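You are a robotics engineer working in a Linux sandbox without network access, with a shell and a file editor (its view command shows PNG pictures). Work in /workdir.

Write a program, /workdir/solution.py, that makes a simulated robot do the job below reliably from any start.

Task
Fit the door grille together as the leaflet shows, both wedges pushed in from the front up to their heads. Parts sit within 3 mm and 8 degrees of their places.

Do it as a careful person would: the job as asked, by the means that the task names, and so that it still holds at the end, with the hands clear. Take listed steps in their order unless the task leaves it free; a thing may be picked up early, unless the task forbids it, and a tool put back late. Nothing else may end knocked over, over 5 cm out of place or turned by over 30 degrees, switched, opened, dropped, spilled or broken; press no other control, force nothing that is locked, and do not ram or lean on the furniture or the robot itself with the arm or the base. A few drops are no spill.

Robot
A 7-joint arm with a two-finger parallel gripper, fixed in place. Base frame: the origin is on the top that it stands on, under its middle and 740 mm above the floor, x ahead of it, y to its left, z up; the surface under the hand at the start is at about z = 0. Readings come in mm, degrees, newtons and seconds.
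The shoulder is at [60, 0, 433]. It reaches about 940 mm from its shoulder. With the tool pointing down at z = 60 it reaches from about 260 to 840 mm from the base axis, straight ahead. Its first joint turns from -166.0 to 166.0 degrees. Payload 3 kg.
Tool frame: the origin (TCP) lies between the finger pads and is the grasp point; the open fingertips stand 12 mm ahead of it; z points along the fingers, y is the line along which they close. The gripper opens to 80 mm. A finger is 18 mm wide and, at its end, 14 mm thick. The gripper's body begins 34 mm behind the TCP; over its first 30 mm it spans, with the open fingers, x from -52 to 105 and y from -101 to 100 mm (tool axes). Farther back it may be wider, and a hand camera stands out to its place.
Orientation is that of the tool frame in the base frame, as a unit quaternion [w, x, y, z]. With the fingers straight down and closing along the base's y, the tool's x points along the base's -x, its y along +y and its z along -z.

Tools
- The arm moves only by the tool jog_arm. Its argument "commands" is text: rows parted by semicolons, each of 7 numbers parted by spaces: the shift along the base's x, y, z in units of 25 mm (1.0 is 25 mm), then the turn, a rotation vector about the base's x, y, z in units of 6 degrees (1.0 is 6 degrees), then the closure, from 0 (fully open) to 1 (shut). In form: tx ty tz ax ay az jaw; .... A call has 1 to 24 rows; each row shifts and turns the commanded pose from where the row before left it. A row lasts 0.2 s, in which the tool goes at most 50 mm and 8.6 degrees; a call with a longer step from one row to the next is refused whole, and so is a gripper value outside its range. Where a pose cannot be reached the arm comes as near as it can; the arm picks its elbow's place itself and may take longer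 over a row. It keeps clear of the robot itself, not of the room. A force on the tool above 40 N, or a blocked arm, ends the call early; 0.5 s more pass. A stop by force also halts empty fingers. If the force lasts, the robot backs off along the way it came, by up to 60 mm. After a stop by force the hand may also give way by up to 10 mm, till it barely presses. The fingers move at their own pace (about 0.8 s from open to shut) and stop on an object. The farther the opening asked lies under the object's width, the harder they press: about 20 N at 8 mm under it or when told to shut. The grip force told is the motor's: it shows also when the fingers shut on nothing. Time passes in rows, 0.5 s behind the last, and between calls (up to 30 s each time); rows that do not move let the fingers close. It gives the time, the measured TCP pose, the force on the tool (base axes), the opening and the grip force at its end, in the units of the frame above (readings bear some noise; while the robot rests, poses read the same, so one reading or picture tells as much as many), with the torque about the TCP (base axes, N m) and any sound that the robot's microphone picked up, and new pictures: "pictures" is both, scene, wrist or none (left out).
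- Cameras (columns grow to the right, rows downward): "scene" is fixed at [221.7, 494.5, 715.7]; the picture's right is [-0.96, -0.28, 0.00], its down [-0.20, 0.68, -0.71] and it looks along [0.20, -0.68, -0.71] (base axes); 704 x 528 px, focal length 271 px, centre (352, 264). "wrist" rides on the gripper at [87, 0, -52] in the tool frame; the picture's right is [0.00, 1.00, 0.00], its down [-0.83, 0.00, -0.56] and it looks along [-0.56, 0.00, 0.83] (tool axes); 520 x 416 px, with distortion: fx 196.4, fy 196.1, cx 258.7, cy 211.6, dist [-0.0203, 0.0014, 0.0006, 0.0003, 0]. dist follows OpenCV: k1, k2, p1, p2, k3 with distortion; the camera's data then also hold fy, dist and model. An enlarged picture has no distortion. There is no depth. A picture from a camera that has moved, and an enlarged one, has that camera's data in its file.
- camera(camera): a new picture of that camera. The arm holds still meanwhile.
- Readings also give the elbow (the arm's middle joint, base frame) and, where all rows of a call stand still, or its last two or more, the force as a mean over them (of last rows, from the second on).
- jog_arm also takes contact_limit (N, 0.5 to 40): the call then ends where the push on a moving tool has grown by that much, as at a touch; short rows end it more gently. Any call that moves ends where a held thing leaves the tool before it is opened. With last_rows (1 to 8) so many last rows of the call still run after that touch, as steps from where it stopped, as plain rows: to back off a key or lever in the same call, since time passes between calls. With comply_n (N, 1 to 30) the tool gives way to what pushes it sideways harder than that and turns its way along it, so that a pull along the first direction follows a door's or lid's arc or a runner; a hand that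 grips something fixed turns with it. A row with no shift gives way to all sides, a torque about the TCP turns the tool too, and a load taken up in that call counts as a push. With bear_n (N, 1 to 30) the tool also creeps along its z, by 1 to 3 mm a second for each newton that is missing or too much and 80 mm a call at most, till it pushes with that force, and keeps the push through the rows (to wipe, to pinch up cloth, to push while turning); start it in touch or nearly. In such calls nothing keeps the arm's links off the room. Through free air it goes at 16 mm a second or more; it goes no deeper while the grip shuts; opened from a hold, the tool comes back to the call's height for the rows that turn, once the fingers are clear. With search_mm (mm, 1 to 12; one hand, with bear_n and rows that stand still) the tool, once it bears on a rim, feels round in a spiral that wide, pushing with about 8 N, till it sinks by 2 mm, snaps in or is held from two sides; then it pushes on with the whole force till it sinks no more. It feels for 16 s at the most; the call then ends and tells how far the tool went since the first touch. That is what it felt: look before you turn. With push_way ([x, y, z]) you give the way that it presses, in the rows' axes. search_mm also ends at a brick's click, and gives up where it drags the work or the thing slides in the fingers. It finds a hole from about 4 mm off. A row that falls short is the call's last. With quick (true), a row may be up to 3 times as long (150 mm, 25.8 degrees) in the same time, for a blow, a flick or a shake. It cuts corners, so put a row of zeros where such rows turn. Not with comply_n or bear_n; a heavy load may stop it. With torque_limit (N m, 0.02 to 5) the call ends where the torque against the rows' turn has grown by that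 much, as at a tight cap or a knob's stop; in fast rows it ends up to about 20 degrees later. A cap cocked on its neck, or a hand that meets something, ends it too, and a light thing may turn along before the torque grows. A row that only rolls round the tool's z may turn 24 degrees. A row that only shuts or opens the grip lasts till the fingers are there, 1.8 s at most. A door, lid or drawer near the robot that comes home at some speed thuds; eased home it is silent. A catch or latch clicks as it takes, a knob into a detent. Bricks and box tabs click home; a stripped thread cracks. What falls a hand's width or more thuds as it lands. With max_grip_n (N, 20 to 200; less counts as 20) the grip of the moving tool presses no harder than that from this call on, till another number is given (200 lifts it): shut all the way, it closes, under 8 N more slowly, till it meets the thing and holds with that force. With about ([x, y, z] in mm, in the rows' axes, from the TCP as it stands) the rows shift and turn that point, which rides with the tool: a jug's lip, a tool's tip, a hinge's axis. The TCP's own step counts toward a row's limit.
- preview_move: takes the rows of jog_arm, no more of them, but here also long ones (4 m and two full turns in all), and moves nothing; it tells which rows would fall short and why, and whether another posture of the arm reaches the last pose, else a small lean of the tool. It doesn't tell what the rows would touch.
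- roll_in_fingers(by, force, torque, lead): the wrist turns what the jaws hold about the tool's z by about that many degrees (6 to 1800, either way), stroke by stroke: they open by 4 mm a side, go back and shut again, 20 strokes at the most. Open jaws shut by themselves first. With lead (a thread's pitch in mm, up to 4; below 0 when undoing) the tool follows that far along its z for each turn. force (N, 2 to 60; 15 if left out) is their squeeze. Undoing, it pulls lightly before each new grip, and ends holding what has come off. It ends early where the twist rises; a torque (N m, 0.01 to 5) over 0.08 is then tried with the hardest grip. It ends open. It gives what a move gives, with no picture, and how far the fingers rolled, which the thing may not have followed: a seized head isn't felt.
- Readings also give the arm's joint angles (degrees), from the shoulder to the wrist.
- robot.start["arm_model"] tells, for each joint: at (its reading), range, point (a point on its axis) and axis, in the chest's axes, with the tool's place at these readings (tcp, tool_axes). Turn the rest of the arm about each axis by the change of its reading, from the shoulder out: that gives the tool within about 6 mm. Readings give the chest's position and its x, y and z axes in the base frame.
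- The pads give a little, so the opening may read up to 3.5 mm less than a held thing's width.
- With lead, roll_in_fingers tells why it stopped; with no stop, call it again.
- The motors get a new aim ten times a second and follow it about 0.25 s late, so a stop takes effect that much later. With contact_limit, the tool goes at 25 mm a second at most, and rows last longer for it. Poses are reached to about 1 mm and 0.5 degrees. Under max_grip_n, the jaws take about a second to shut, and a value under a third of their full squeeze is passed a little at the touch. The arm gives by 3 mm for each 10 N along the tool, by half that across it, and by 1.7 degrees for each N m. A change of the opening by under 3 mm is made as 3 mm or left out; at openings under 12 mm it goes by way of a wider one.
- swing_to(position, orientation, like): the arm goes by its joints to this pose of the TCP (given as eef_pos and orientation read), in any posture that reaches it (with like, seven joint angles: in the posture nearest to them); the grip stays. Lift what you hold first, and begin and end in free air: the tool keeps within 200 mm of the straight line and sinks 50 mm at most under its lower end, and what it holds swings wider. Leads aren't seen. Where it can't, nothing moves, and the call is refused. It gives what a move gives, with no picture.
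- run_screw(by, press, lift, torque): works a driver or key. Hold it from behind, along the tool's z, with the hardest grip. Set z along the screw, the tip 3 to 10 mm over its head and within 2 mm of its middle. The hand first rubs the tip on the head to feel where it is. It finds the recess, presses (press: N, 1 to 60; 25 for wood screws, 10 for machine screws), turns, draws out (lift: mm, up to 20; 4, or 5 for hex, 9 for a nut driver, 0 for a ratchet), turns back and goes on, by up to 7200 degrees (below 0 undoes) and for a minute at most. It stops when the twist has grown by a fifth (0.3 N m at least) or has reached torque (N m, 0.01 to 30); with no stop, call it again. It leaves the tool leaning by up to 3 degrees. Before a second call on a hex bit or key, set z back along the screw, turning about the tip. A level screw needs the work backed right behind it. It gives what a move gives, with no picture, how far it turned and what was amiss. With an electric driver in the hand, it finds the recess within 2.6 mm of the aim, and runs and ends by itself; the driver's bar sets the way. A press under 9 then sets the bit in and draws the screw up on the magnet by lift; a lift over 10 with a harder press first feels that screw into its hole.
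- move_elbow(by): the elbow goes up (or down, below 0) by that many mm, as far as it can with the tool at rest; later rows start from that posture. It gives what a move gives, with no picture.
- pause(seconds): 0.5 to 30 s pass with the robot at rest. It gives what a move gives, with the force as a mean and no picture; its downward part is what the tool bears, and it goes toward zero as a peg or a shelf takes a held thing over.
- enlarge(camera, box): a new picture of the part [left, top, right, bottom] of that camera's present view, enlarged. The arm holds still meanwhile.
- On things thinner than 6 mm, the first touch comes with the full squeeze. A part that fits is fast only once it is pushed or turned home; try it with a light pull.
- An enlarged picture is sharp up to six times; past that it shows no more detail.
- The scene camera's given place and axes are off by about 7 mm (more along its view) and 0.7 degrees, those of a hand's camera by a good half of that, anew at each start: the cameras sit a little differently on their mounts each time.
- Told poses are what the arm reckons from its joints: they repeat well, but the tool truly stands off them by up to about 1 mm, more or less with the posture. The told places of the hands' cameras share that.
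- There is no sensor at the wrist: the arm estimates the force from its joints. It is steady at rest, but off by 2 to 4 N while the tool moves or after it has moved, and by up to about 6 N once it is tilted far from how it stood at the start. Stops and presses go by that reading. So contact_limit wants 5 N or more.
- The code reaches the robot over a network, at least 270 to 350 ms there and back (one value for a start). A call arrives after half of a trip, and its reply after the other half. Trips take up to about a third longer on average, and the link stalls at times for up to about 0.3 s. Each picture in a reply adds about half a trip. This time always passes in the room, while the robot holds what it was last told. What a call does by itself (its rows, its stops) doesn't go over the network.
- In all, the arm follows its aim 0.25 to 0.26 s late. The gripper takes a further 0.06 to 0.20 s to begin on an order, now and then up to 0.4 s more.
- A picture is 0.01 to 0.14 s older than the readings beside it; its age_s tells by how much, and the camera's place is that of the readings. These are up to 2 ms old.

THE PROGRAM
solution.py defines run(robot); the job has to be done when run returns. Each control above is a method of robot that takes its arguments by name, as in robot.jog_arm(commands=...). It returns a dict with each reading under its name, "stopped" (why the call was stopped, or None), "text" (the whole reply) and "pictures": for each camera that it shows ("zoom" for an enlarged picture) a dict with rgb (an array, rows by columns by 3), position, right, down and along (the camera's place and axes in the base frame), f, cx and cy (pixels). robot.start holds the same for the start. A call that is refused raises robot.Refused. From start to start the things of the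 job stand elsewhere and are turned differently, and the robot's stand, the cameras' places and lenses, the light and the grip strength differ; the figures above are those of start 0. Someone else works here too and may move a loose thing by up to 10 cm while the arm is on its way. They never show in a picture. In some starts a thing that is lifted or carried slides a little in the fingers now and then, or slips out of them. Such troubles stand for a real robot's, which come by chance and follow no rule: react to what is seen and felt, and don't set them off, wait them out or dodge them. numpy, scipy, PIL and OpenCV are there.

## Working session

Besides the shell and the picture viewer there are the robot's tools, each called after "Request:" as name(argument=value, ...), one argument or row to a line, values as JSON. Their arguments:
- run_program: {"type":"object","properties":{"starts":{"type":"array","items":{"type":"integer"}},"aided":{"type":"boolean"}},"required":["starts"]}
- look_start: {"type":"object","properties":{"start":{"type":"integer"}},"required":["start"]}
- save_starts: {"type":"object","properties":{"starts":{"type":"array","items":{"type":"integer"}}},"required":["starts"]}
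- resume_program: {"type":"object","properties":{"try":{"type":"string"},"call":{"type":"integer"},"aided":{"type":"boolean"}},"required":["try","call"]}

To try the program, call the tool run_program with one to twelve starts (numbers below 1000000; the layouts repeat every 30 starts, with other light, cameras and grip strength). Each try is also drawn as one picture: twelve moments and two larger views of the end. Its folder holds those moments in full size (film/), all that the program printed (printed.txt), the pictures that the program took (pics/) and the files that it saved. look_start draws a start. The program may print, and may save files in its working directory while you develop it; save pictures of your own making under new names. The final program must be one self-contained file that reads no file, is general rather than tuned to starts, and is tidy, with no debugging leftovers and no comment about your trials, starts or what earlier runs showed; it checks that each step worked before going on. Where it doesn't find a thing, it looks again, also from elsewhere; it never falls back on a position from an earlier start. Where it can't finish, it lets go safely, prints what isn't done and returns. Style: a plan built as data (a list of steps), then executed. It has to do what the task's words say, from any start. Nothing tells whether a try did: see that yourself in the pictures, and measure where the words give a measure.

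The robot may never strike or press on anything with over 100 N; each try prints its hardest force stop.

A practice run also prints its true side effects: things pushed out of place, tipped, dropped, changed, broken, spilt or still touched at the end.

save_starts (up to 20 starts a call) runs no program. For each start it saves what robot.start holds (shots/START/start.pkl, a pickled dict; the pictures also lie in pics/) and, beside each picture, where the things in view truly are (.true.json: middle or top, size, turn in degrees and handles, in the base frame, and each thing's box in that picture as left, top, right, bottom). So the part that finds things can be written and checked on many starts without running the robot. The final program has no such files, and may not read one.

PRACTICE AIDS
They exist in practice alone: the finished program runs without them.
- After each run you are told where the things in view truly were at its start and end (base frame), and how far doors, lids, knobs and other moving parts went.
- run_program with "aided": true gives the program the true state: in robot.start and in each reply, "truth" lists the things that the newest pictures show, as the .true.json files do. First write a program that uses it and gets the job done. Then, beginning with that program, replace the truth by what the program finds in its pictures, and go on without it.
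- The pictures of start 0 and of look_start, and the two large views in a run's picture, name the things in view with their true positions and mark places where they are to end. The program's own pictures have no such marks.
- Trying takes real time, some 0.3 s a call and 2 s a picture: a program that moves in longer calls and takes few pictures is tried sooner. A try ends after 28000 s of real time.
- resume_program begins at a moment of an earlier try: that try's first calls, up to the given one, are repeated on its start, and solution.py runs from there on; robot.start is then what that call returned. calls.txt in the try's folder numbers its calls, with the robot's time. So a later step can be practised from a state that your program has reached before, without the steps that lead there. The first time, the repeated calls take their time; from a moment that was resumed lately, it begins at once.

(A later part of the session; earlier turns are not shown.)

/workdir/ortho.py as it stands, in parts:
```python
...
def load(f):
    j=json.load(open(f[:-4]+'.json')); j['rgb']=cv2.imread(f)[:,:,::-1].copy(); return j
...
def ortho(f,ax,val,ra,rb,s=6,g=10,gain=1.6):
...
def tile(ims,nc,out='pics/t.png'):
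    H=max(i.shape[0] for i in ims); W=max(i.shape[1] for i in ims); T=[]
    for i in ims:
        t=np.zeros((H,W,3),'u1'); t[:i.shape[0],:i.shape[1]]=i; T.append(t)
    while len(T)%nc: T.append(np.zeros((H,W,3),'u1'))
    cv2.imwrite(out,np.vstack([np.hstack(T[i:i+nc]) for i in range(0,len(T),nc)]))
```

View /workdir/pics/t.png

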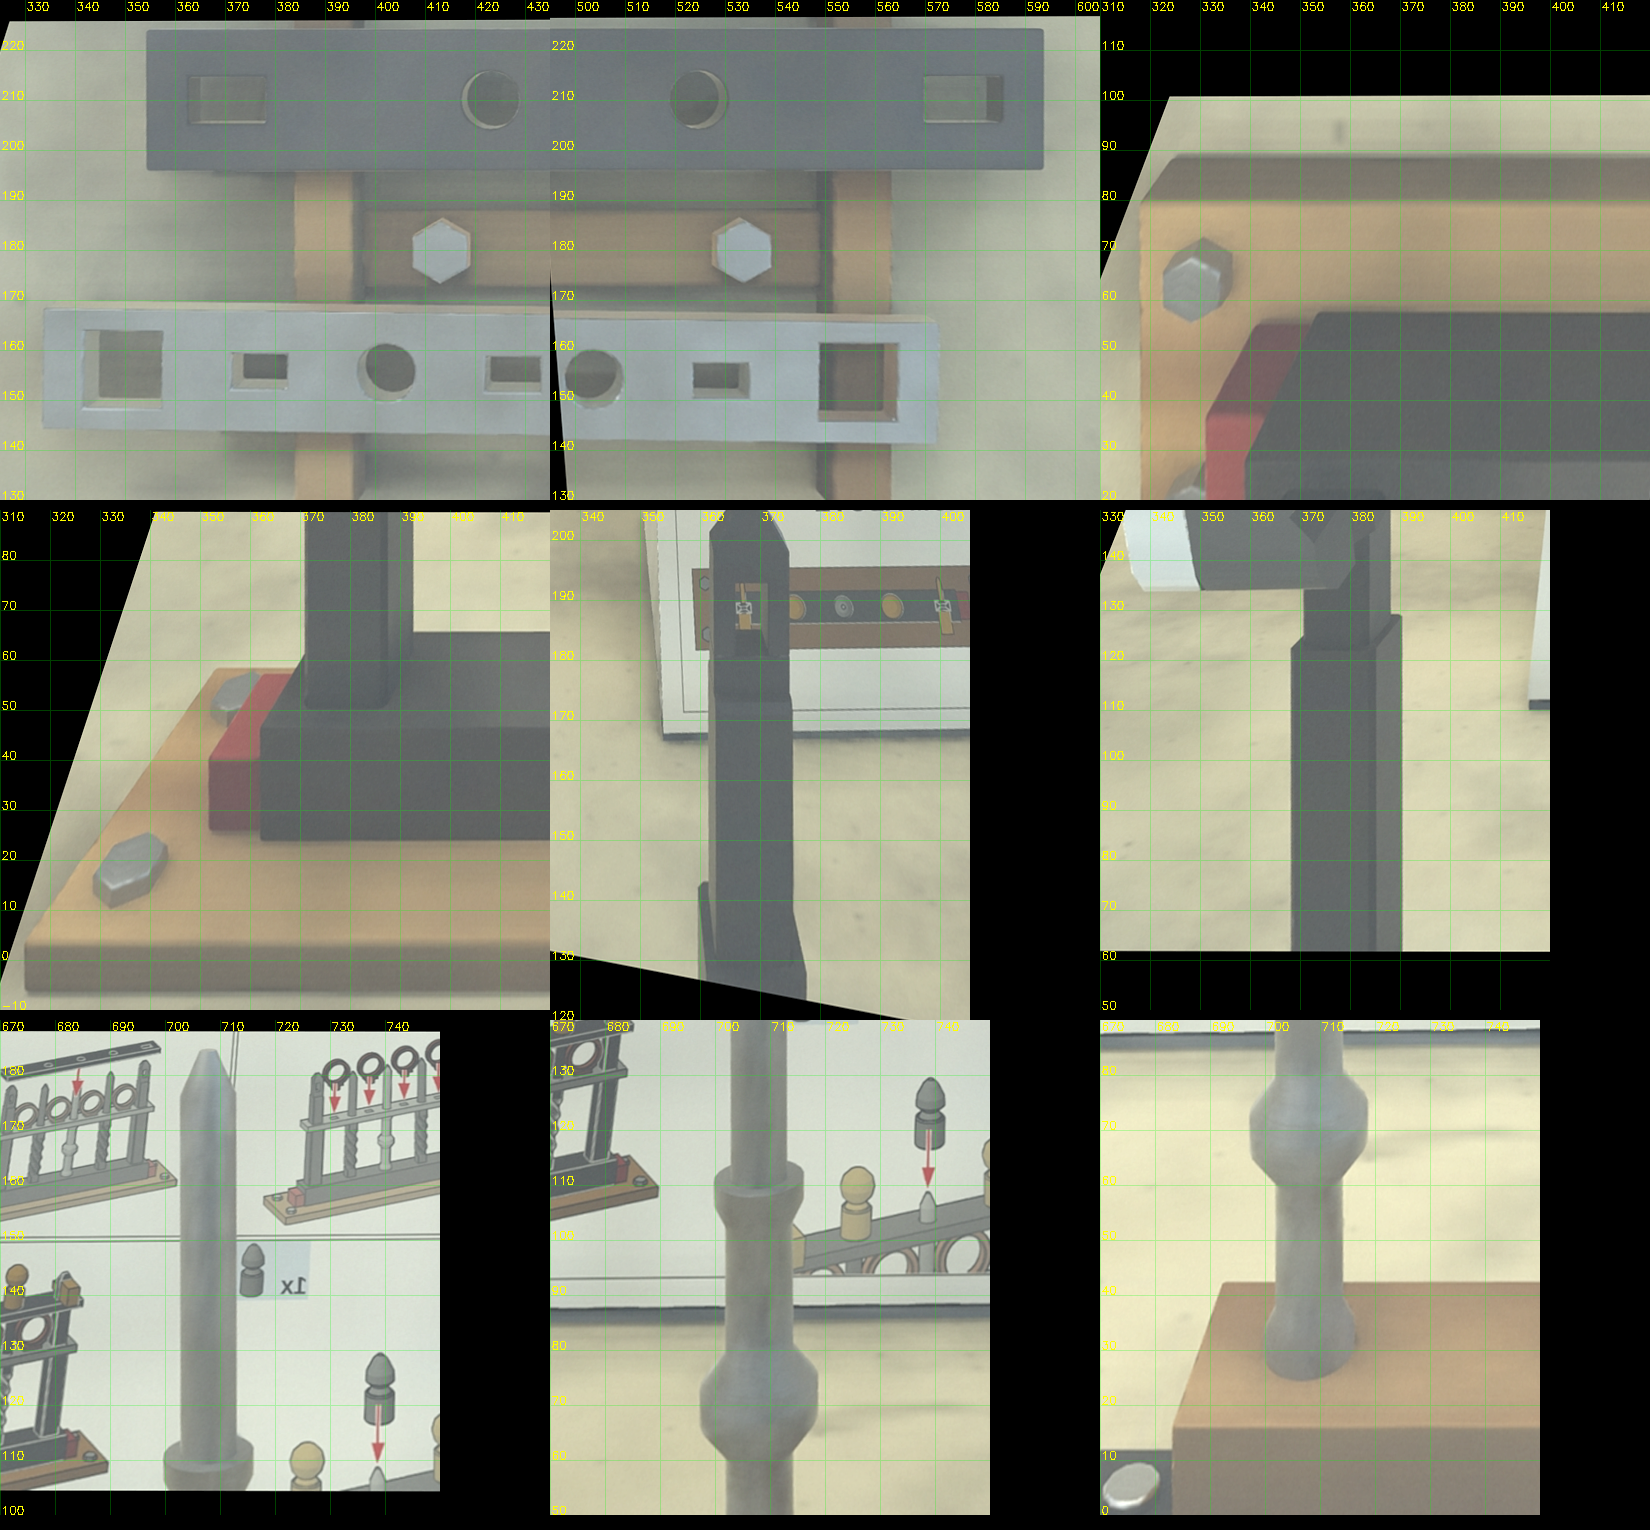

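```bash
cd /workdir; mkdir -p src
cat > src/a_geom.py <<'EOF'
import math
from dataclasses import dataclass, field

import cv2
import numpy as np
from scipy.spatial import ConvexHull
from scipy.spatial.transform import Rotation

# ---------------------------------------------------------------------------
# Rigid poses: 4 x 4 matrices, millimetres and degrees
# ---------------------------------------------------------------------------

X, Y, Z = np.eye(3)


def shift(x=0.0, y=0.0, z=0.0):
    T = np.eye(4)
    T[:3, 3] = x, y, z
    return T


def turn(axis, degrees=1.0):
    T = np.eye(4)
    T[:3, :3] = Rotation.from_rotvec(np.asarray(axis, float) * degrees, degrees=True).as_matrix()
    return T


def inv(T):
    out = np.eye(4)
    out[:3, :3] = T[:3, :3].T
    out[:3, 3] = -T[:3, :3].T @ T[:3, 3]
    return out


def apply(T, points):
    return np.asarray(points, float) @ T[:3, :3].T + T[:3, 3]


def unit(v):
    return v / np.maximum(np.linalg.norm(v, axis=-1, keepdims=True), 1e-9)


def twist(T):
    """A pose as six numbers: its shift and its rotation vector."""
    return np.r_[T[:3, 3], Rotation.from_matrix(T[:3, :3]).as_rotvec(degrees=True)]


def untwist(six):
    return shift(*six[:3]) @ turn(six[3:])


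def yaw_of(T):
    return math.degrees(math.atan2(T[1, 0], T[0, 0]))


def angle(a, b):
    return math.degrees(math.acos(np.clip(unit(a) @ unit(b), -1, 1)))


# ---------------------------------------------------------------------------
# Shapes: edges to match with pictures, convex pieces that hide and block
# ---------------------------------------------------------------------------

def rect(sx, sy, z, x=0.0, y=0.0):
    return [(x + i * sx / 2, y + j * sy / 2, z) for i, j in ((1, -1), (1, 1), (-1, 1), (-1, -1))]


def circle(d, z, x=0.0, y=0.0, n=24):
    a = np.arange(n) * 2 * np.pi / n
    return np.c_[x + d / 2 * np.cos(a), y + d / 2 * np.sin(a), np.full(n, z)]


class Shape:
    """A rigid body, put together from lofted pieces and from outlines on their faces."""

    def __init__(self):
        self.edges = np.zeros((0, 4, 3))    # start, end and the normals of the two faces
        self.pieces = []                    # corner points and planes of each convex piece
        self.skin = np.zeros((0, 2, 3))     # point and normal
        self.paint = np.zeros(0, int)       # colour class of each skin point

    def _add_edges(self, *columns):
        edges = np.stack(np.broadcast_arrays(*columns), -2).reshape(-1, 4, 3)
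        self.edges = np.concatenate([self.edges, edges])

    def loft(self, rings, paint, at=np.eye(4), edged=True):
        """Joins cross sections, each listed anticlockwise, from the bottom up."""
        rings = apply(at, np.array(rings, float))
        after = np.roll(rings, -1, 1)
        side = unit(np.cross(after[1:] - rings[:-1], rings[1:] - after[:-1]))
        caps = [sign * unit(np.cross(rings[i], after[i]).sum(0)) for i, sign in ((0, -1), (-1, 1))]
        caps = [np.broadcast_to(c, rings[:1].shape) for c in caps]
        faces = np.concatenate([caps[0], side, caps[1]])
        if edged:
            self._add_edges(rings[:-1], rings[1:], np.roll(side, 1, 1), side)
            self._add_edges(rings, after, faces[:-1], faces[1:])
        for low, high in zip(rings[:-1], rings[1:]):
            if abs((high - low).mean(0) @ caps[1][0, 0]) > 0.2:
                corners = np.concatenate([low, high])
                self.pieces.append((corners, np.unique(ConvexHull(corners).equations.round(4), axis=0)))
        middles = rings.mean(1, keepdims=True) + 0 * rings
        lower = np.concatenate([middles[:1], rings])
        upper = np.concatenate([rings, middles[-1:]])
        self._add_skin(lower, upper, faces, paint)
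        return self

    def _add_skin(self, lower, upper, normals, paint):
        quads = np.stack([lower, np.roll(lower, -1, 1), upper, np.roll(upper, -1, 1)], 2).reshape(-1, 4, 3)
        area = np.linalg.norm(np.cross(quads[:, 3] - quads[:, 0], quads[:, 2] - quads[:, 1]), axis=1) / 2
        which = np.searchsorted(np.cumsum(area), np.arange(4, area.sum(), 8))
        u, v = (0.1 + 0.8 * ((np.arange(len(which)) * k) % 1)[:, None] for k in (0.7549, 0.5698))
        q = quads[which]
        points = (q[:, 0] * (1 - u) + q[:, 1] * u) * (1 - v) + (q[:, 2] * (1 - u) + q[:, 3] * u) * v
        self.skin = np.concatenate([self.skin, np.stack([points, normals.reshape(-1, 3)[which]], 1)])
        self.paint = np.r_[self.paint, np.full(len(which), paint)]

    def box(self, sx, sy, z0, z1, paint, x=0.0, y=0.0, **how):
        return self.loft([rect(sx, sy, z0, x, y), rect(sx, sy, z1, x, y)], paint, **how)

    def turned(self, profile, paint, **how):
        """A body of revolution from its (diameter, height) profile."""
        return self.loft([circle(d, z) for d, z in profile], paint, **how)

    def outline(self, points, normal, at=np.eye(4)):
        """The rim of a hole in a flat face."""
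        points, normal = apply(at, points), at[:3, :3] @ normal
        self._add_edges(points, np.roll(points, -1, 0), normal, normal * (1 + 1e-3))
        return self
EOF
cat > src/c_vision.py <<'EOF'


# ---------------------------------------------------------------------------
# Pictures and the fitting of shapes to them
# ---------------------------------------------------------------------------

@dataclass(eq=False)
class Thing:
    """A shape at a pose. slack is how far the pose may be off, along and about its own axes."""
    name: str
    shape: Shape
    pose: np.ndarray
    slack: tuple = (0, 0, 0, 0, 0, 0)

    def at(self, pose, slack=None):
        return Thing(self.name, self.shape, pose, self.slack if slack is None else slack)


@dataclass(eq=False)
class Mount:
    """How a camera truly sits, in the axes of its told place."""
    slack: tuple
    pose: np.ndarray = field(default_factory=lambda: np.eye(4))


class View:
    """A picture, freed from distortion, with its camera. hand lists what of the robot is in view."""

    def __init__(self, picture, mount, hand=()):
        rgb = np.ascontiguousarray(picture["rgb"])
        self.f = np.array([picture["f"], picture.get("fy", picture["f"])], float)
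        self.c = np.array([picture["cx"], picture["cy"]], float) - PIXEL_ORIGIN
        if picture.get("dist") is not None:
            K = np.array([[self.f[0], 0, self.c[0]], [0, self.f[1], self.c[1]], [0, 0, 1]])
            rgb = cv2.undistort(rgb, K, np.array(picture["dist"], float))
        self.rgb, self.mount, self.hand = rgb, mount, list(hand)
        self.size = np.array(rgb.shape[1::-1])
        self.told = shift(*picture["position"])
        self.told[:3, :3] = Rotation.from_matrix(
            np.array([picture["right"], picture["down"], picture["along"]], float).T).as_matrix()
        self.sag = Mount((0, 0, 0, 0, 0, 0))
        self.tone = np.log(cv2.GaussianBlur(rgb.astype(np.float32), (0, 0), 0.8) + 25)

    @property
    def pose(self):
        return self.told @ self.mount.pose @ self.sag.pose

    def project(self, points):
        local = apply(inv(self.pose), points)
        depth = np.maximum(local[..., 2:], 1e-3)
        return local[..., :2] / depth * self.f + self.c, depth[..., 0]

    def shows(self, pixels, margin=3):
        return ((pixels >= margin) & (pixels <= self.size - 1 - margin)).all(-1)

    def on_plane(self, pixels, z):
        rays = np.concatenate([(pixels - self.c) / self.f, np.ones_like(pixels[..., :1])], -1) @ self.pose[:3, :3].T
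        return self.pose[:3, 3] + rays * ((z - self.pose[2, 3]) / np.minimum(rays[..., 2:], -1e-3))

    def hidden(self, points, things):
        """Which points have a piece of one of these things between them and the camera."""
        out = np.zeros(len(points), bool)
        for thing in [*things, *self.hand]:
            back = inv(thing.pose)
            eye, ends = apply(back, self.pose[:3, 3]), apply(back, points)
            rays = unit(ends - eye)
            for corners, planes in thing.shape.pieces:
                middle = corners.mean(0)
                reach = np.linalg.norm(corners - middle, axis=1).max()
                near = np.flatnonzero(~out & (np.linalg.norm(np.cross(rays, middle - eye), axis=1) < reach))
                start = planes[:, :3] @ eye + planes[:, 3] + 0.3
                slope = (ends[near] - eye) @ planes[:, :3].T
                cut = -start / np.where(np.abs(slope) < 1e-9, 1e-9, slope)
                enter = np.where(slope < 0, cut, 0).max(1, initial=0)
                out[near] = enter < np.where(slope >= 0, cut, 1).min(1, initial=1)
        return out

    def contour(self, thing, others=(), spacing=5.0):
        """Evenly spread points on the edges of a thing that should show, with their directions.

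        Both are in the thing's own frame; the third result tells which lie on its outline."""
        a, b, n1, n2 = thing.shape.edges.transpose(1, 0, 2)
        to_eye = apply(inv(thing.pose), self.pose[:3, 3]) - a
        s1, s2 = (n1 * to_eye).sum(1), (n2 * to_eye).sum(1)
        rim = (s1 > 0) != (s2 > 0)
        bend = (n1 * n2).sum(1)
        live = np.flatnonzero(rim | ((s1 > 0) & ((bend < 0.87) | (bend > 1.0005))))
        sight = unit(to_eye[live])
        length = np.linalg.norm(np.cross(b[live] - a[live], sight), axis=1)
        length *= self.f[0] / np.linalg.norm(to_eye[live] - (b[live] - a[live]) / 2, axis=1)
        ends = np.cumsum(length)
        along = np.arange(spacing / 2, length.sum(), spacing)
        k = np.minimum(np.searchsorted(ends, along), len(live) - 1)
        part, k = 1 - (ends[k] - along) / length[k], live[k]
        points = a[k] + (b[k] - a[k]) * part[:, None]
        world = apply(thing.pose, points)
        keep = np.flatnonzero(self.shows(self.project(world)[0]))
        keep = keep[~self.hidden(world[keep], [thing, *others])]
        self.last_samples = k[keep], part[keep]
        return points[keep], unit(b[k] - a[k])[keep], rim[k][keep]

    def across(self, points, directions):
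        """Pixels of points on edges, and the picture's unit vectors across those edges."""
        pixels = self.project(points)[0]
        along = unit(self.project(points + 0.1 * directions)[0] - pixels)
        return pixels, along[:, ::-1] * (1, -1)

    def nearest_edges(self, pixels, normals, reach):
        """Looks along each normal for the best edge: its offset in pixels and its strength (0 to 1)."""
        n = int(np.clip(np.ceil(np.max(reach)), 2, 40))
        steps = np.arange(-n - 2, n + 3)
        line = pixels[:, None] + normals[:, None] * steps[:, None]
        beside = (normals[:, ::-1] * (1.5, -1.5))[:, None]
        profile = sum(cv2.remap(self.tone, (line + k * beside).astype(np.float32), None, cv2.INTER_LINEAR,
                                borderMode=cv2.BORDER_REPLICATE) for k in (-1, 0, 1)) / 3
        slope = np.linalg.norm(profile[:, 2:] - profile[:, :-2], axis=2)
        left, mid, right = slope[:, :-2], slope[:, 1:-1], slope[:, 2:]
        offset = steps[2:-2] + 0.5 * (right - left) / np.maximum(2 * mid - left - right, 1e-6)
        strength = ((mid > left) & (mid >= right)) * mid ** 2 / (mid ** 2 + EDGE_CONTRAST ** 2)
        best = np.argmax(strength * np.exp(-2 * (offset / np.reshape(reach, (-1, 1))) ** 2), 1)
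        rows = np.arange(len(best))
        return offset[rows, best].clip(-n, n), strength[rows, best]


PIXEL_ORIGIN = 0.5
EDGE_CONTRAST = 0.06


def match(view, thing, others, reach_mm, spacing=5.0):
    """Pairs a thing's edges with a picture's: points, gradients, offsets (pixels) and weights."""
    points, directions, _ = view.contour(thing, others, spacing)
    if not len(points):
        return None
    points = apply(thing.pose, points)
    pixels, normals = view.across(points, directions @ thing.pose[:3, :3].T)
    local = apply(inv(view.pose), points)
    scale = view.f[0] / local[:, 2]
    reach = np.maximum(reach_mm * scale, 1.5)
    offset, strength = view.nearest_edges(pixels, normals, reach)
    gradient = np.c_[normals, -(normals * local[:, :2]).sum(1) / local[:, 2]] * scale[:, None]
    weight = strength * np.maximum(1 - (offset / reach) ** 2, 0) ** 2
    return points, gradient @ view.pose[:3, :3].T, offset, weight


def jacobian(pose, points, gradient):
    """How the offsets change as a frame shifts along and turns about its own axes."""
    R = pose[:3, :3]
    return np.c_[gradient @ R, np.cross(points - pose[:3, 3], gradient) @ R * math.pi / 180]


def fit(things, views, others=(), mounts=(), reaches=(3, 2, 1.5, 1, 0.7, 0.5, 0.5), spacing=5.0):
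    """Moves things, and the mounts given, within their slack until their edges lie on the pictures'."""
    free = [*things, *mounts]
    column = {id(item): 6 * i for i, item in enumerate(free)}
    origins = [item.pose for item in free]
    stiffness = 1 / np.maximum(np.concatenate([item.slack for item in free]), 1e-4) ** 2
    for reach in reaches:
        H = np.diag(stiffness)
        g = -stiffness * np.concatenate([twist(inv(o) @ item.pose) for o, item in zip(origins, free)])
        for view in views:
            for thing in things:
                found = match(view, thing, [t for t in (*things, *others) if t is not thing], reach, spacing)
                if found is None:
                    continue
                points, gradient, offset, weight = found
                J = np.zeros((len(points), len(g)))
                J[:, column[id(thing)]:][:, :6] = jacobian(thing.pose, points, gradient)
                for mount in (view.mount, view.sag):
                    if id(mount) in column:
                        J[:, column[id(mount)]:][:, :6] = -jacobian(view.pose, points, gradient)
                H += J.T @ (J * weight[:, None])
                g += J.T @ (offset * weight)
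        for item, step in zip(free, np.linalg.solve(H, g).reshape(-1, 6)):
            item.pose = item.pose @ untwist(step)
    return np.sqrt(np.diag(np.linalg.inv(H))).reshape(-1, 6)
EOF
cat > dev.py <<'EOF'
import json,glob,sys,pickle,time
exec(open('/workdir/src/a_geom.py').read()); exec(open('/workdir/src/c_vision.py').read())
from ortho import load,tile,ortho
np.set_printoptions(precision=2,suppress=True,linewidth=160)
def overlay(view,things,gain=1.5,sc=1,spacing=3,others=()):
    im=np.clip(255*(view.rgb[:,:,::-1]/255.*gain)**0.8,0,255).astype('u1')
    im=cv2.resize(im,None,fx=sc,fy=sc,interpolation=cv2.INTER_CUBIC)
    for t in things:
        P,D,r=view.contour(t,[o for o in (*things,*others) if o is not t],spacing/sc)
        px=(view.project(apply(t.pose,P))[0]+0.5)*sc-0.5
        for p in px: im[int(round(p[1])),int(round(p[0]))]=(0,255,0)
    return im
def label(im,s):
    cv2.putText(im,str(s),(5,18),0,0.55,(0,255,255),1); return im
EOF
python3 - <<'EOF'
from ortho import *
a='runs/004_start0/pics/'; b='runs/005_start0/pics/'
tile([ortho(b+'036_zoom.png','y',48,(335,405),(120,205),6),ortho(b+'041_zoom.png','y',48,(535,605),(120,205),6),ortho(b+'047_zoom.png','x',566,(10,80),(120,205),6),ortho(b+'054_zoom.png','y',38,(535,605),(120,205),6),
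ortho(b+'014_zoom.png','z',19,(275,325),(220,290),7),ortho(b+'019_zoom.png','x',298,(220,290),(-15,40),7),ortho(b+'025_zoom.png','y',275,(215,265),(-10,55),7),ortho(a+'037_zoom.png','y',174,(680,740),(0,65),7)],4)
EOF
```

```text
(no output)
```

View /workdir/pics/t.png

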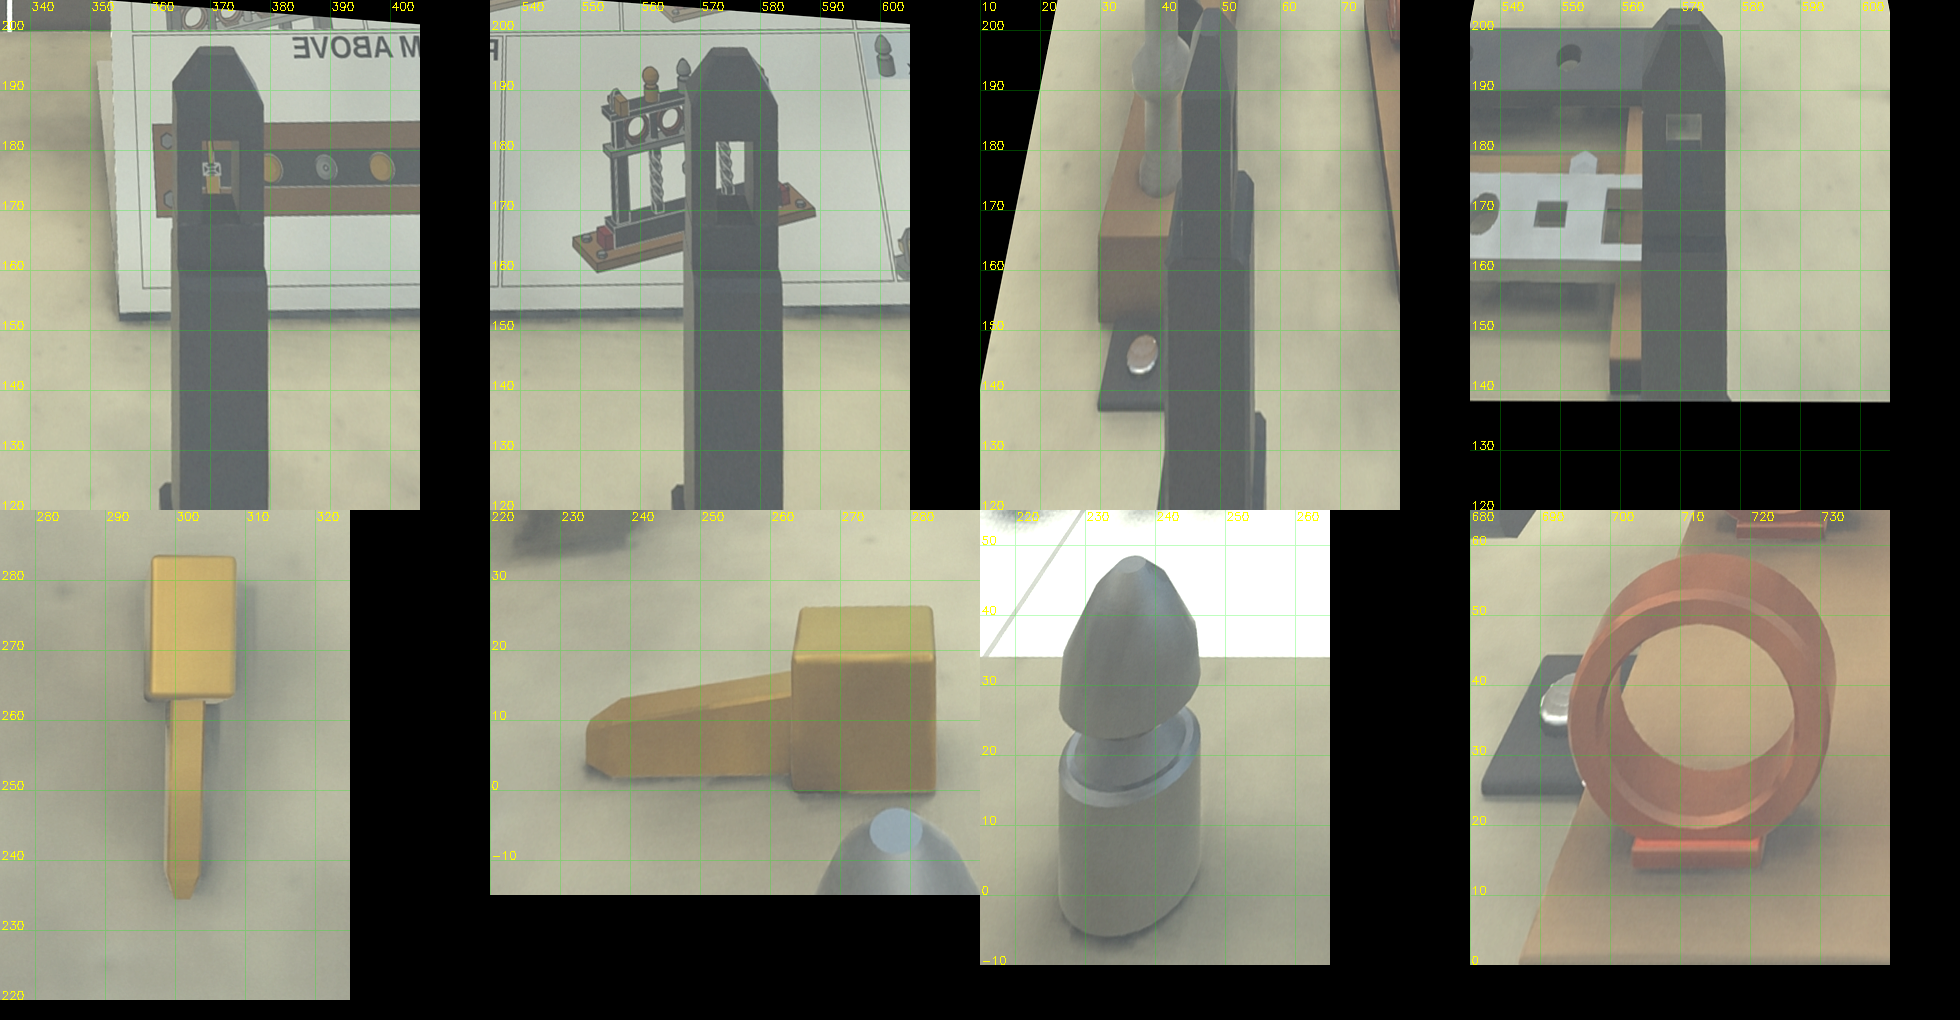

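```bash
cd /workdir; cat > dims.py <<'EOF'
from dev import *
WOOD=DARK=GREY=COPPER=BRASS=RED=0
def frame(d):
    s=Shape().box(d['pl'],d['pw'],0,d['ph'],WOOD).box(d['bl'],d['bw'],d['ph'],d['bh'],DARK)
    for k in (-1,1):
        x=k*d['px']
        s.box(d['rl'],d['rw'],d['ph'],d['rh'],RED,x=k*(d['bl']+d['rl'])/2)
        s.loft([rect(d['a1'],d['a1'],d['bh'],x),rect(d['a1'],d['a1'],d['z1'],x),rect(d['a2'],d['a2'],d['z1'],x),rect(d['a2'],d['a2'],d['z2'],x),
                rect(d['a3'],d['b3'],d['z2'],x),rect(d['a3'],d['b3'],d['z3'],x),rect(d['a4'],d['b4'],d['z4'],x)],DARK)
        for sg,w,z0,z1 in ((-1,'sw','s0','s1'),(1,'tw','t0','t1')):
            y=sg*d['b3']/2
            s.outline([(x-d[w]/2,y,d[z0]),(x+d[w]/2,y,d[z0]),(x+d[w]/2,y,d[z1]),(x-d[w]/2,y,d[z1])],sg*Y)
    for k in (-1,0,1): s.outline(circle(d['hd'],d['bh'],k*d['hx']),Z)
    return s
FR=dict(pl=300,pw=70,ph=10,bl=236,bw=30,bh=34,px=102,rl=12,rw=24,rh=26,a1=18,z1=116,a2=14,z2=162,a3=14,b3=8,z3=190,a4=6,b4=3,z4=198,sw=6,s0=169,s1=182,tw=6,t0=172,t1=182,hd=11,hx=51)
def slotted(d):
    s=Shape().box(236,24,0,8,GREY)
    for k in (-1,1):
        s.outline(rect(d['qx'],d['qy'],8,k*d['px']),Z)
        for j in (0.5,1.5): s.outline(rect(d['sx'],d['sy'],8,k*j*d['hx']),Z)
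    for k in (-1,0,1): s.outline(circle(d['hd'],8,k*d['hx']),Z)
    return s
SL=dict(qx=15.6,qy=15.6,px=102,sx=11.5,sy=7,hx=51,hd=11.5)
def cap(d):
    s=Shape().box(236,28,0,8,GREY)
    for k in (-1,1): s.outline(rect(d['qx'],d['qy'],8,k*d['px']),Z)
    for k in (-1,0,1): s.outline(circle(d['hd'],8,k*d['hx']),Z)
    return s
CP=dict(qx=15.6,qy=9.6,px=102,hx=51,hd=11.5)
def rack(d): return Shape().box(d['l'],d['w'],0,d['h'],WOOD)
RK=dict(l=150,w=36,h=30); TR=dict(l=120,w=96,h=14)
def beaded(d):
    return Shape().turned([(d['d1'],d['z0']),(d['d1'],d['z0']+4),(d['d2'],d['z1']),(d['d2'],d['z2']),(d['d3'],d['z3']),(d['d3'],d['z4']),(d['d2'],d['z5']),(d['d2'],d['z6']),(d['d1'],d['z7']),(d['d1'],d['z8']),(d['d4'],d['z8']),(d['d4'],d['z9']),(d['d5'],d['z10'])],GREY)
BD=dict(d1=16,z0=22,z1=31,d2=12,z2=51,d3=21,z3=58,z4=64,z5=71,z6=92,z7=96,z8=100,d4=10,z9=166,d5=3,z10=174)
def twisted(d):
    return Shape().box(d['a'],d['a'],22,28,DARK).turned([(15,28),(15,94)],DARK,edged=False).box(d['a'],d['a'],94,d['z8'],DARK).turned([(d['d4'],d['z8']),(d['d4'],d['z9']),(d['d5'],d['z10'])],DARK)
TW=dict(a=11,z8=100,d4=10,z9=166,d5=3,z10=174)
def ring(d):
    at=shift(z=d['zc'])@turn(X,90)
    s=Shape().turned([(d['D']-2,-d['t']/2),(d['D'],-d['t']/2+1),(d['D'],d['t']/2-1),(d['D']-2,d['t']/2)],COPPER,at=at).box(d['fx'],d['fy'],d['f0'],d['f1'],COPPER)
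    for k in (-1,1): s.outline(circle(d['d'],k*d['t']/2),k*Z,at)
    return s
RG=dict(zc=26.5,D=37,t=8,fx=18,fy=10,f0=7,f1=10,d=28)
def wedge(d):
    at=turn(X,-90)  # local z -> +y ; local y -> -z
    r=lambda w,z0,z1,y: rect(w,z1-z0,y,0,-(z0+z1)/2)
    return Shape().box(12,d['hl'],0,19,BRASS,y=-25+d['hl']/2).loft([r(d['w'],d['z0'],d['z1'],-25+d['hl']),r(d['w'],d['z0'],d['z2'],d['y2']),r(d['w3'],d['z3'],d['z4'],25)],BRASS,at=at)
WG=dict(hl=20,w=4.5,z0=0.3,z1=12,z2=8,y2=21,w3=2.5,z3=2,z4=6)
def bud(d): return Shape().turned([(d['d0'],0),(d['d0'],d['z0']),(d['d1'],d['z0']),(d['d2'],d['z2']),(d['d3'],d['z3']),(d['d4'],d['z4']),(d['d5'],d['z5']),(d['d6'],d['z6']),(d['d7'],44)],GREY)
BU=dict(d0=18,z0=18,d1=15,d2=10,z2=22,d3=16,z3=25,d4=19,z4=29,d5=16,z5=35,d6=10,z6=41,d7=3.5)
def ball(d):
    a=np.radians(np.arange(-60,90,15))
    return Shape().turned([(d['d0'],0),(d['d0'],d['z0']),(d['d1'],d['z0'])]+[(d['D']*np.cos(t),d['zc']+d['D']/2*np.sin(t)) for t in a]+[(1,d['zc']+d['D']/2)],BRASS)
BA=dict(d0=18,z0=18,d1=15,D=22,zc=32)
def dimfit(items,views,mounts,reaches,dslack=1.0,others=()):
    things=[t for t,f,d in items]; free=[*things,*mounts]; col={id(x):6*i for i,x in enumerate(free)}; n=6*len(free)
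    dcol={}; 
    for t,f,d in items:
        if id(d) not in dcol: dcol[id(d)]=(n,d,dict(d)); n+=len(d)
    org=[x.pose for x in free]
    st=np.r_[1/np.maximum(np.concatenate([x.slack for x in free]),1e-4)**2,np.full(n-6*len(free),1/dslack**2)]
    for reach in reaches:
        H=np.diag(st); g=-st*np.concatenate([twist(inv(o)@x.pose) for o,x in zip(org,free)]+[[d[k]-d0[k] for k in d] for c,d,d0 in dcol.values()])
        dE={}
        for t,f,d in items:
            t.shape=f(d)
            if id(d) not in dE: dE[id(d)]=np.array([(f({**d,k:d[k]+0.01}).edges[:,:2]-t.shape.edges[:,:2])/0.01 for k in d])
        ss=sw=0
        for v in views:
            for t,f,d in items:
                r=match(v,t,[o for o in (*things,*others) if o is not t],reach)
                if r is None: continue
                P,G,off,w=r; k,part=v.last_samples
                J=np.zeros((len(P),n)); J[:,col[id(t)]:][:,:6]=jacobian(t.pose,P,G)
                for m in (v.mount,v.sag):
                    if id(m) in col: J[:,col[id(m)]:][:,:6]=-jacobian(v.pose,P,G)
                e=dE[id(d)][:,k]; dp=(e[:,:,0]*(1-part[:,None])+e[:,:,1]*part[:,None])@t.pose[:3,:3].T
                J[:,dcol[id(d)][0]:][:,:len(d)]=(dp*G).sum(2).T
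                H+=J.T@(J*w[:,None]); g+=J.T@(off*w); ss+=(w*off**2).sum(); sw+=w.sum()
        s=np.linalg.solve(H,g)
        for x in free: x.pose=x.pose@untwist(s[col[id(x)]:][:6])
        for c,d,d0 in dcol.values():
            for i,k in enumerate(d): d[k]+=s[c+i]
    print('rms',(ss/sw)**.5,sw)
    for t,f,d in items: t.shape=f(d)
def pd(d): return ' '.join(f'{k}={v:.2f}' for k,v in d.items())
def fingers(tool,w):
    out=[]
    for k in (-1,1):
        s=Shape().loft([rect(24,28,-36,0,k*(w/2+14)),rect(20,16,-10,0,k*(w/2+7.5)),rect(19,15,13,0,k*(w/2+7))],0)
        out.append(Thing('finger',s,tool))
    out.append(Thing('body',Shape().box(64,200,-90,-34,0),tool))
    return out
CAM=shift(87,0,-52); CAM[:3,:3]=Rotation.from_matrix(np.array([[0,1,0],[-0.8257,0,-0.5641],[-0.5641,0,0.8257]]).T).as_matrix()
def getviews(pat,mount,w=80):
    vs=[]
    for f in sorted(glob.glob(pat)):
        j=load(f); v=View(j,mount); v.name=f[5:8]+'/'+f.split('/')[-1][:-4]
        if abs(j['position'][1]-494.5)<0.05 and abs(j['position'][2]-715.7)<0.05: continue
        v.hand=fingers(v.told@inv(CAM),w); vs.append(v)
    return vs
EOF
cat > d1.py <<'EOF'
from dims import *
M=Mount((4,4,4,.5,.5,.5))
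vs=getviews('runs/004_start0/pics/0[0-9][1-9]*.png',M)+getviews('runs/004_start0/pics/0[1-9]0*.png',M)+getviews('runs/005_start0/pics/0[0-9][1-9]*.png',M)+getviews('runs/005_start0/pics/0[1-9]0*.png',M)
T=lambda n,f,d,x,y,z,a,sl:(Thing(n,f(d),shift(x,y,z)@turn(Z,a),sl),f,d)
items=[T('frame',frame,FR,470,42,0,180,(5,5,0,0,0,.01)),T('sl',slotted,SL,449,153,12,179,(.3,.3,0,0,0,1)),T('cap',cap,CP,470,207,12,180,(.1,.1,0,0,0,.3)),
T('rack',rack,RK,760,10,0,180,(0,)*6),T('tray',rack,TR,750,140,0,180,(0,)*6),T('bd',beaded,BD,705,10,8,0,(.1,.1,0.1,.2,.2,0)),T('tw',twisted,TW,760,10,8,0,(.1,.1,0.1,.2,.2,0)),T('tw',twisted,TW,815,10,8,0,(.1,.1,0.1,.2,.2,0)),
T('wg',wedge,WG,301,255,0,179,(.3,.3,0,0,0,1)),T('wg',wedge,WG,190,153,0,-168,(.3,.3,0,0,0,1)),T('bud',bud,BU,239,275,0,0,(.3,.3,0,0,0,0)),T('ball',ball,BA,476,-41,0,0,(.3,.3,0,0,0,0)),T('ball',ball,BA,270,67,0,0,(.3,.3,0,0,0,0))]+[T('rg',ring,RG,x,y,7,0,(.1,.1,0.1,.2,.2,.2)) for x in (710,790) for y in (110,170)]
things=[i[0] for i in items]
t=time.time()
fit([things[i] for i in (1,2,5,6,7,8,10,11,13,14,15,16)],[v for v in vs if 'wrist' in v.name],others=[things[0]],mounts=[M],reaches=(8,6,5,4,3,2,2,1.5)); print(twist(M.pose),time.time()-t)
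fit([things[0]],[v for v in vs if 'wrist' in v.name],reaches=(8,6,5,4,3)); print(twist(things[0].pose))
for v in vs: v.sag.slack=(.03,.03,.03,.01,.01,.01)
dimfit(items,vs,[M],(6,5,4,3,2,2,1.5,1.5),dslack=2)
for v in vs: v.sag.slack=(.1,.1,.1,.01,.01,.01)
dimfit(items,vs,[M]+[v.sag for v in vs],(1.5,1,1,.7,.7,.5),dslack=1)
print(twist(M.pose),time.time()-t)
for t_,f,d in items: print(t_.name,twist(t_.pose),pd(d))
print(np.array([twist(v.sag.pose)[:3] for v in vs]).std(0))
pickle.dump((M.pose,[(t.name,t.pose,d) for t,f,d in items],{v.name:v.sag.pose for v in vs}),open('cal0.pkl','wb'))
z=[v for v in vs if 'zoom' in v.name]
sel=['004/017','004/018','004/021','004/028','004/029','004/031','004/037','004/038','004/043','005/014','005/019','005/025','005/036','005/047','005/048','005/054']
tile([label(overlay(v,things),v.name) for s in sel for v in z if v.name.startswith(s)],4)
EOF
python3 d1.py
```

```text
[-2.28 -0.26  4.88  0.07 -0.14  0.03] 9.022664070129395
[470.88  45.63  -0.    -0.    -0.   180.  ]
rms 0.8145386597637841 16544.334664593087
rms 0.4618534409520456 15116.469732026615
[-2.13 -0.56  4.59 -0.   -0.14 -0.  ] 86.37429761886597
frame [470.89  45.43   0.    -0.    -0.   179.99] pl=305.77 pw=71.19 ph=9.02 bl=235.97 bw=27.69 bh=32.95 px=102.15 rl=11.61 rw=25.29 rh=25.30 a1=17.32 z1=113.53 a2=13.77 z2=161.58 a3=13.95 b3=7.84 z3=187.24 a4=4.58 b4=0.02 z4=195.74 sw=6.00 s0=172.89 s1=181.47 tw=6.05 t0=177.28 t1=181.67 hd=10.67 hx=50.11
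sl [450.46 153.51  12.     0.     0.   179.26] qx=15.50 qy=15.39 px=102.20 sx=11.05 sy=7.07 hx=50.13 hd=11.61
cap [ 471.06  207.96   12.     -0.     -0.   -179.99] qx=15.66 qy=9.22 px=102.31 hx=49.52 hd=10.23
rack [760.  10.  -0.  -0.   0. 180.] l=148.24 w=36.09 h=28.90
tray [750. 140.  -0.   0.  -0. 180.] l=118.30 w=90.36 h=13.21
bd [705.81  10.12   8.01  -0.24   0.04   0.  ] d1=15.90 z0=21.42 z1=30.92 d2=11.88 z2=52.52 d3=20.93 z3=58.41 z4=63.66 z5=70.84 z6=93.31 z7=97.77 z8=101.53 d4=9.88 z9=166.14 d5=2.67 z10=173.91
tw [760.89  10.35   7.65  -0.04  -0.02   0.  ] a=11.92 z8=101.81 d4=9.80 z9=166.20 d5=2.50 z10=174.44
tw [815.71  10.25   7.75  -0.16   0.11  -0.  ] a=11.92 z8=101.81 d4=9.80 z9=166.20 d5=2.50 z10=174.44
wg [301.55 255.62  -0.    -0.     0.   179.37] hl=19.34 w=4.91 z0=-0.46 z1=11.75 z2=7.92 y2=20.17 w3=1.86 z3=-0.05 z4=5.66
wg [ 190.87  153.19   -0.     -0.     -0.   -167.48] hl=19.34 w=4.91 z0=-0.46 z1=11.75 z2=7.92 y2=20.17 w3=1.86 z3=-0.05 z4=5.66
bud [240.21 276.04   0.     0.     0.     0.  ] d0=19.06 z0=18.08 d1=15.09 d2=13.24 z2=24.73 d3=15.94 z3=25.73 d4=18.91 z4=26.97 d5=18.10 z5=32.59 d6=10.46 z6=40.63 d7=4.09
ball [477.02 -40.96  -0.     0.    -0.     0.  ] d0=19.24 z0=20.97 d1=15.10 D=21.66 zc=30.91
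ball [270.73  67.97   0.    -0.     0.     0.  ] d0=19.24 z0=20.97 d1=15.10 D=21.66 zc=30.91
rg [710.55 110.14   6.91  -0.59   0.47  -0.12] zc=25.96 D=37.41 t=8.24 fx=19.08 fy=8.45 f0=8.79 f1=10.08 d=28.64
rg [710.55 170.22   6.76   0.26   0.27  -0.04] zc=25.96 D=37.41 t=8.24 fx=19.08 fy=8.45 f0=8.79 f1=10.08 d=28.64
rg [790.52 110.36   7.01  -0.35   0.87   0.11] zc=25.96 D=37.41 t=8.24 fx=19.08 fy=8.45 f0=8.79 f1=10.08 d=28.64
rg [790.57 170.32   7.03  -0.1    0.99   0.14] zc=25.96 D=37.41 t=8.24 fx=19.08 fy=8.45 f0=8.79 f1=10.08 d=28.64
[0.1  0.12 0.06]
```

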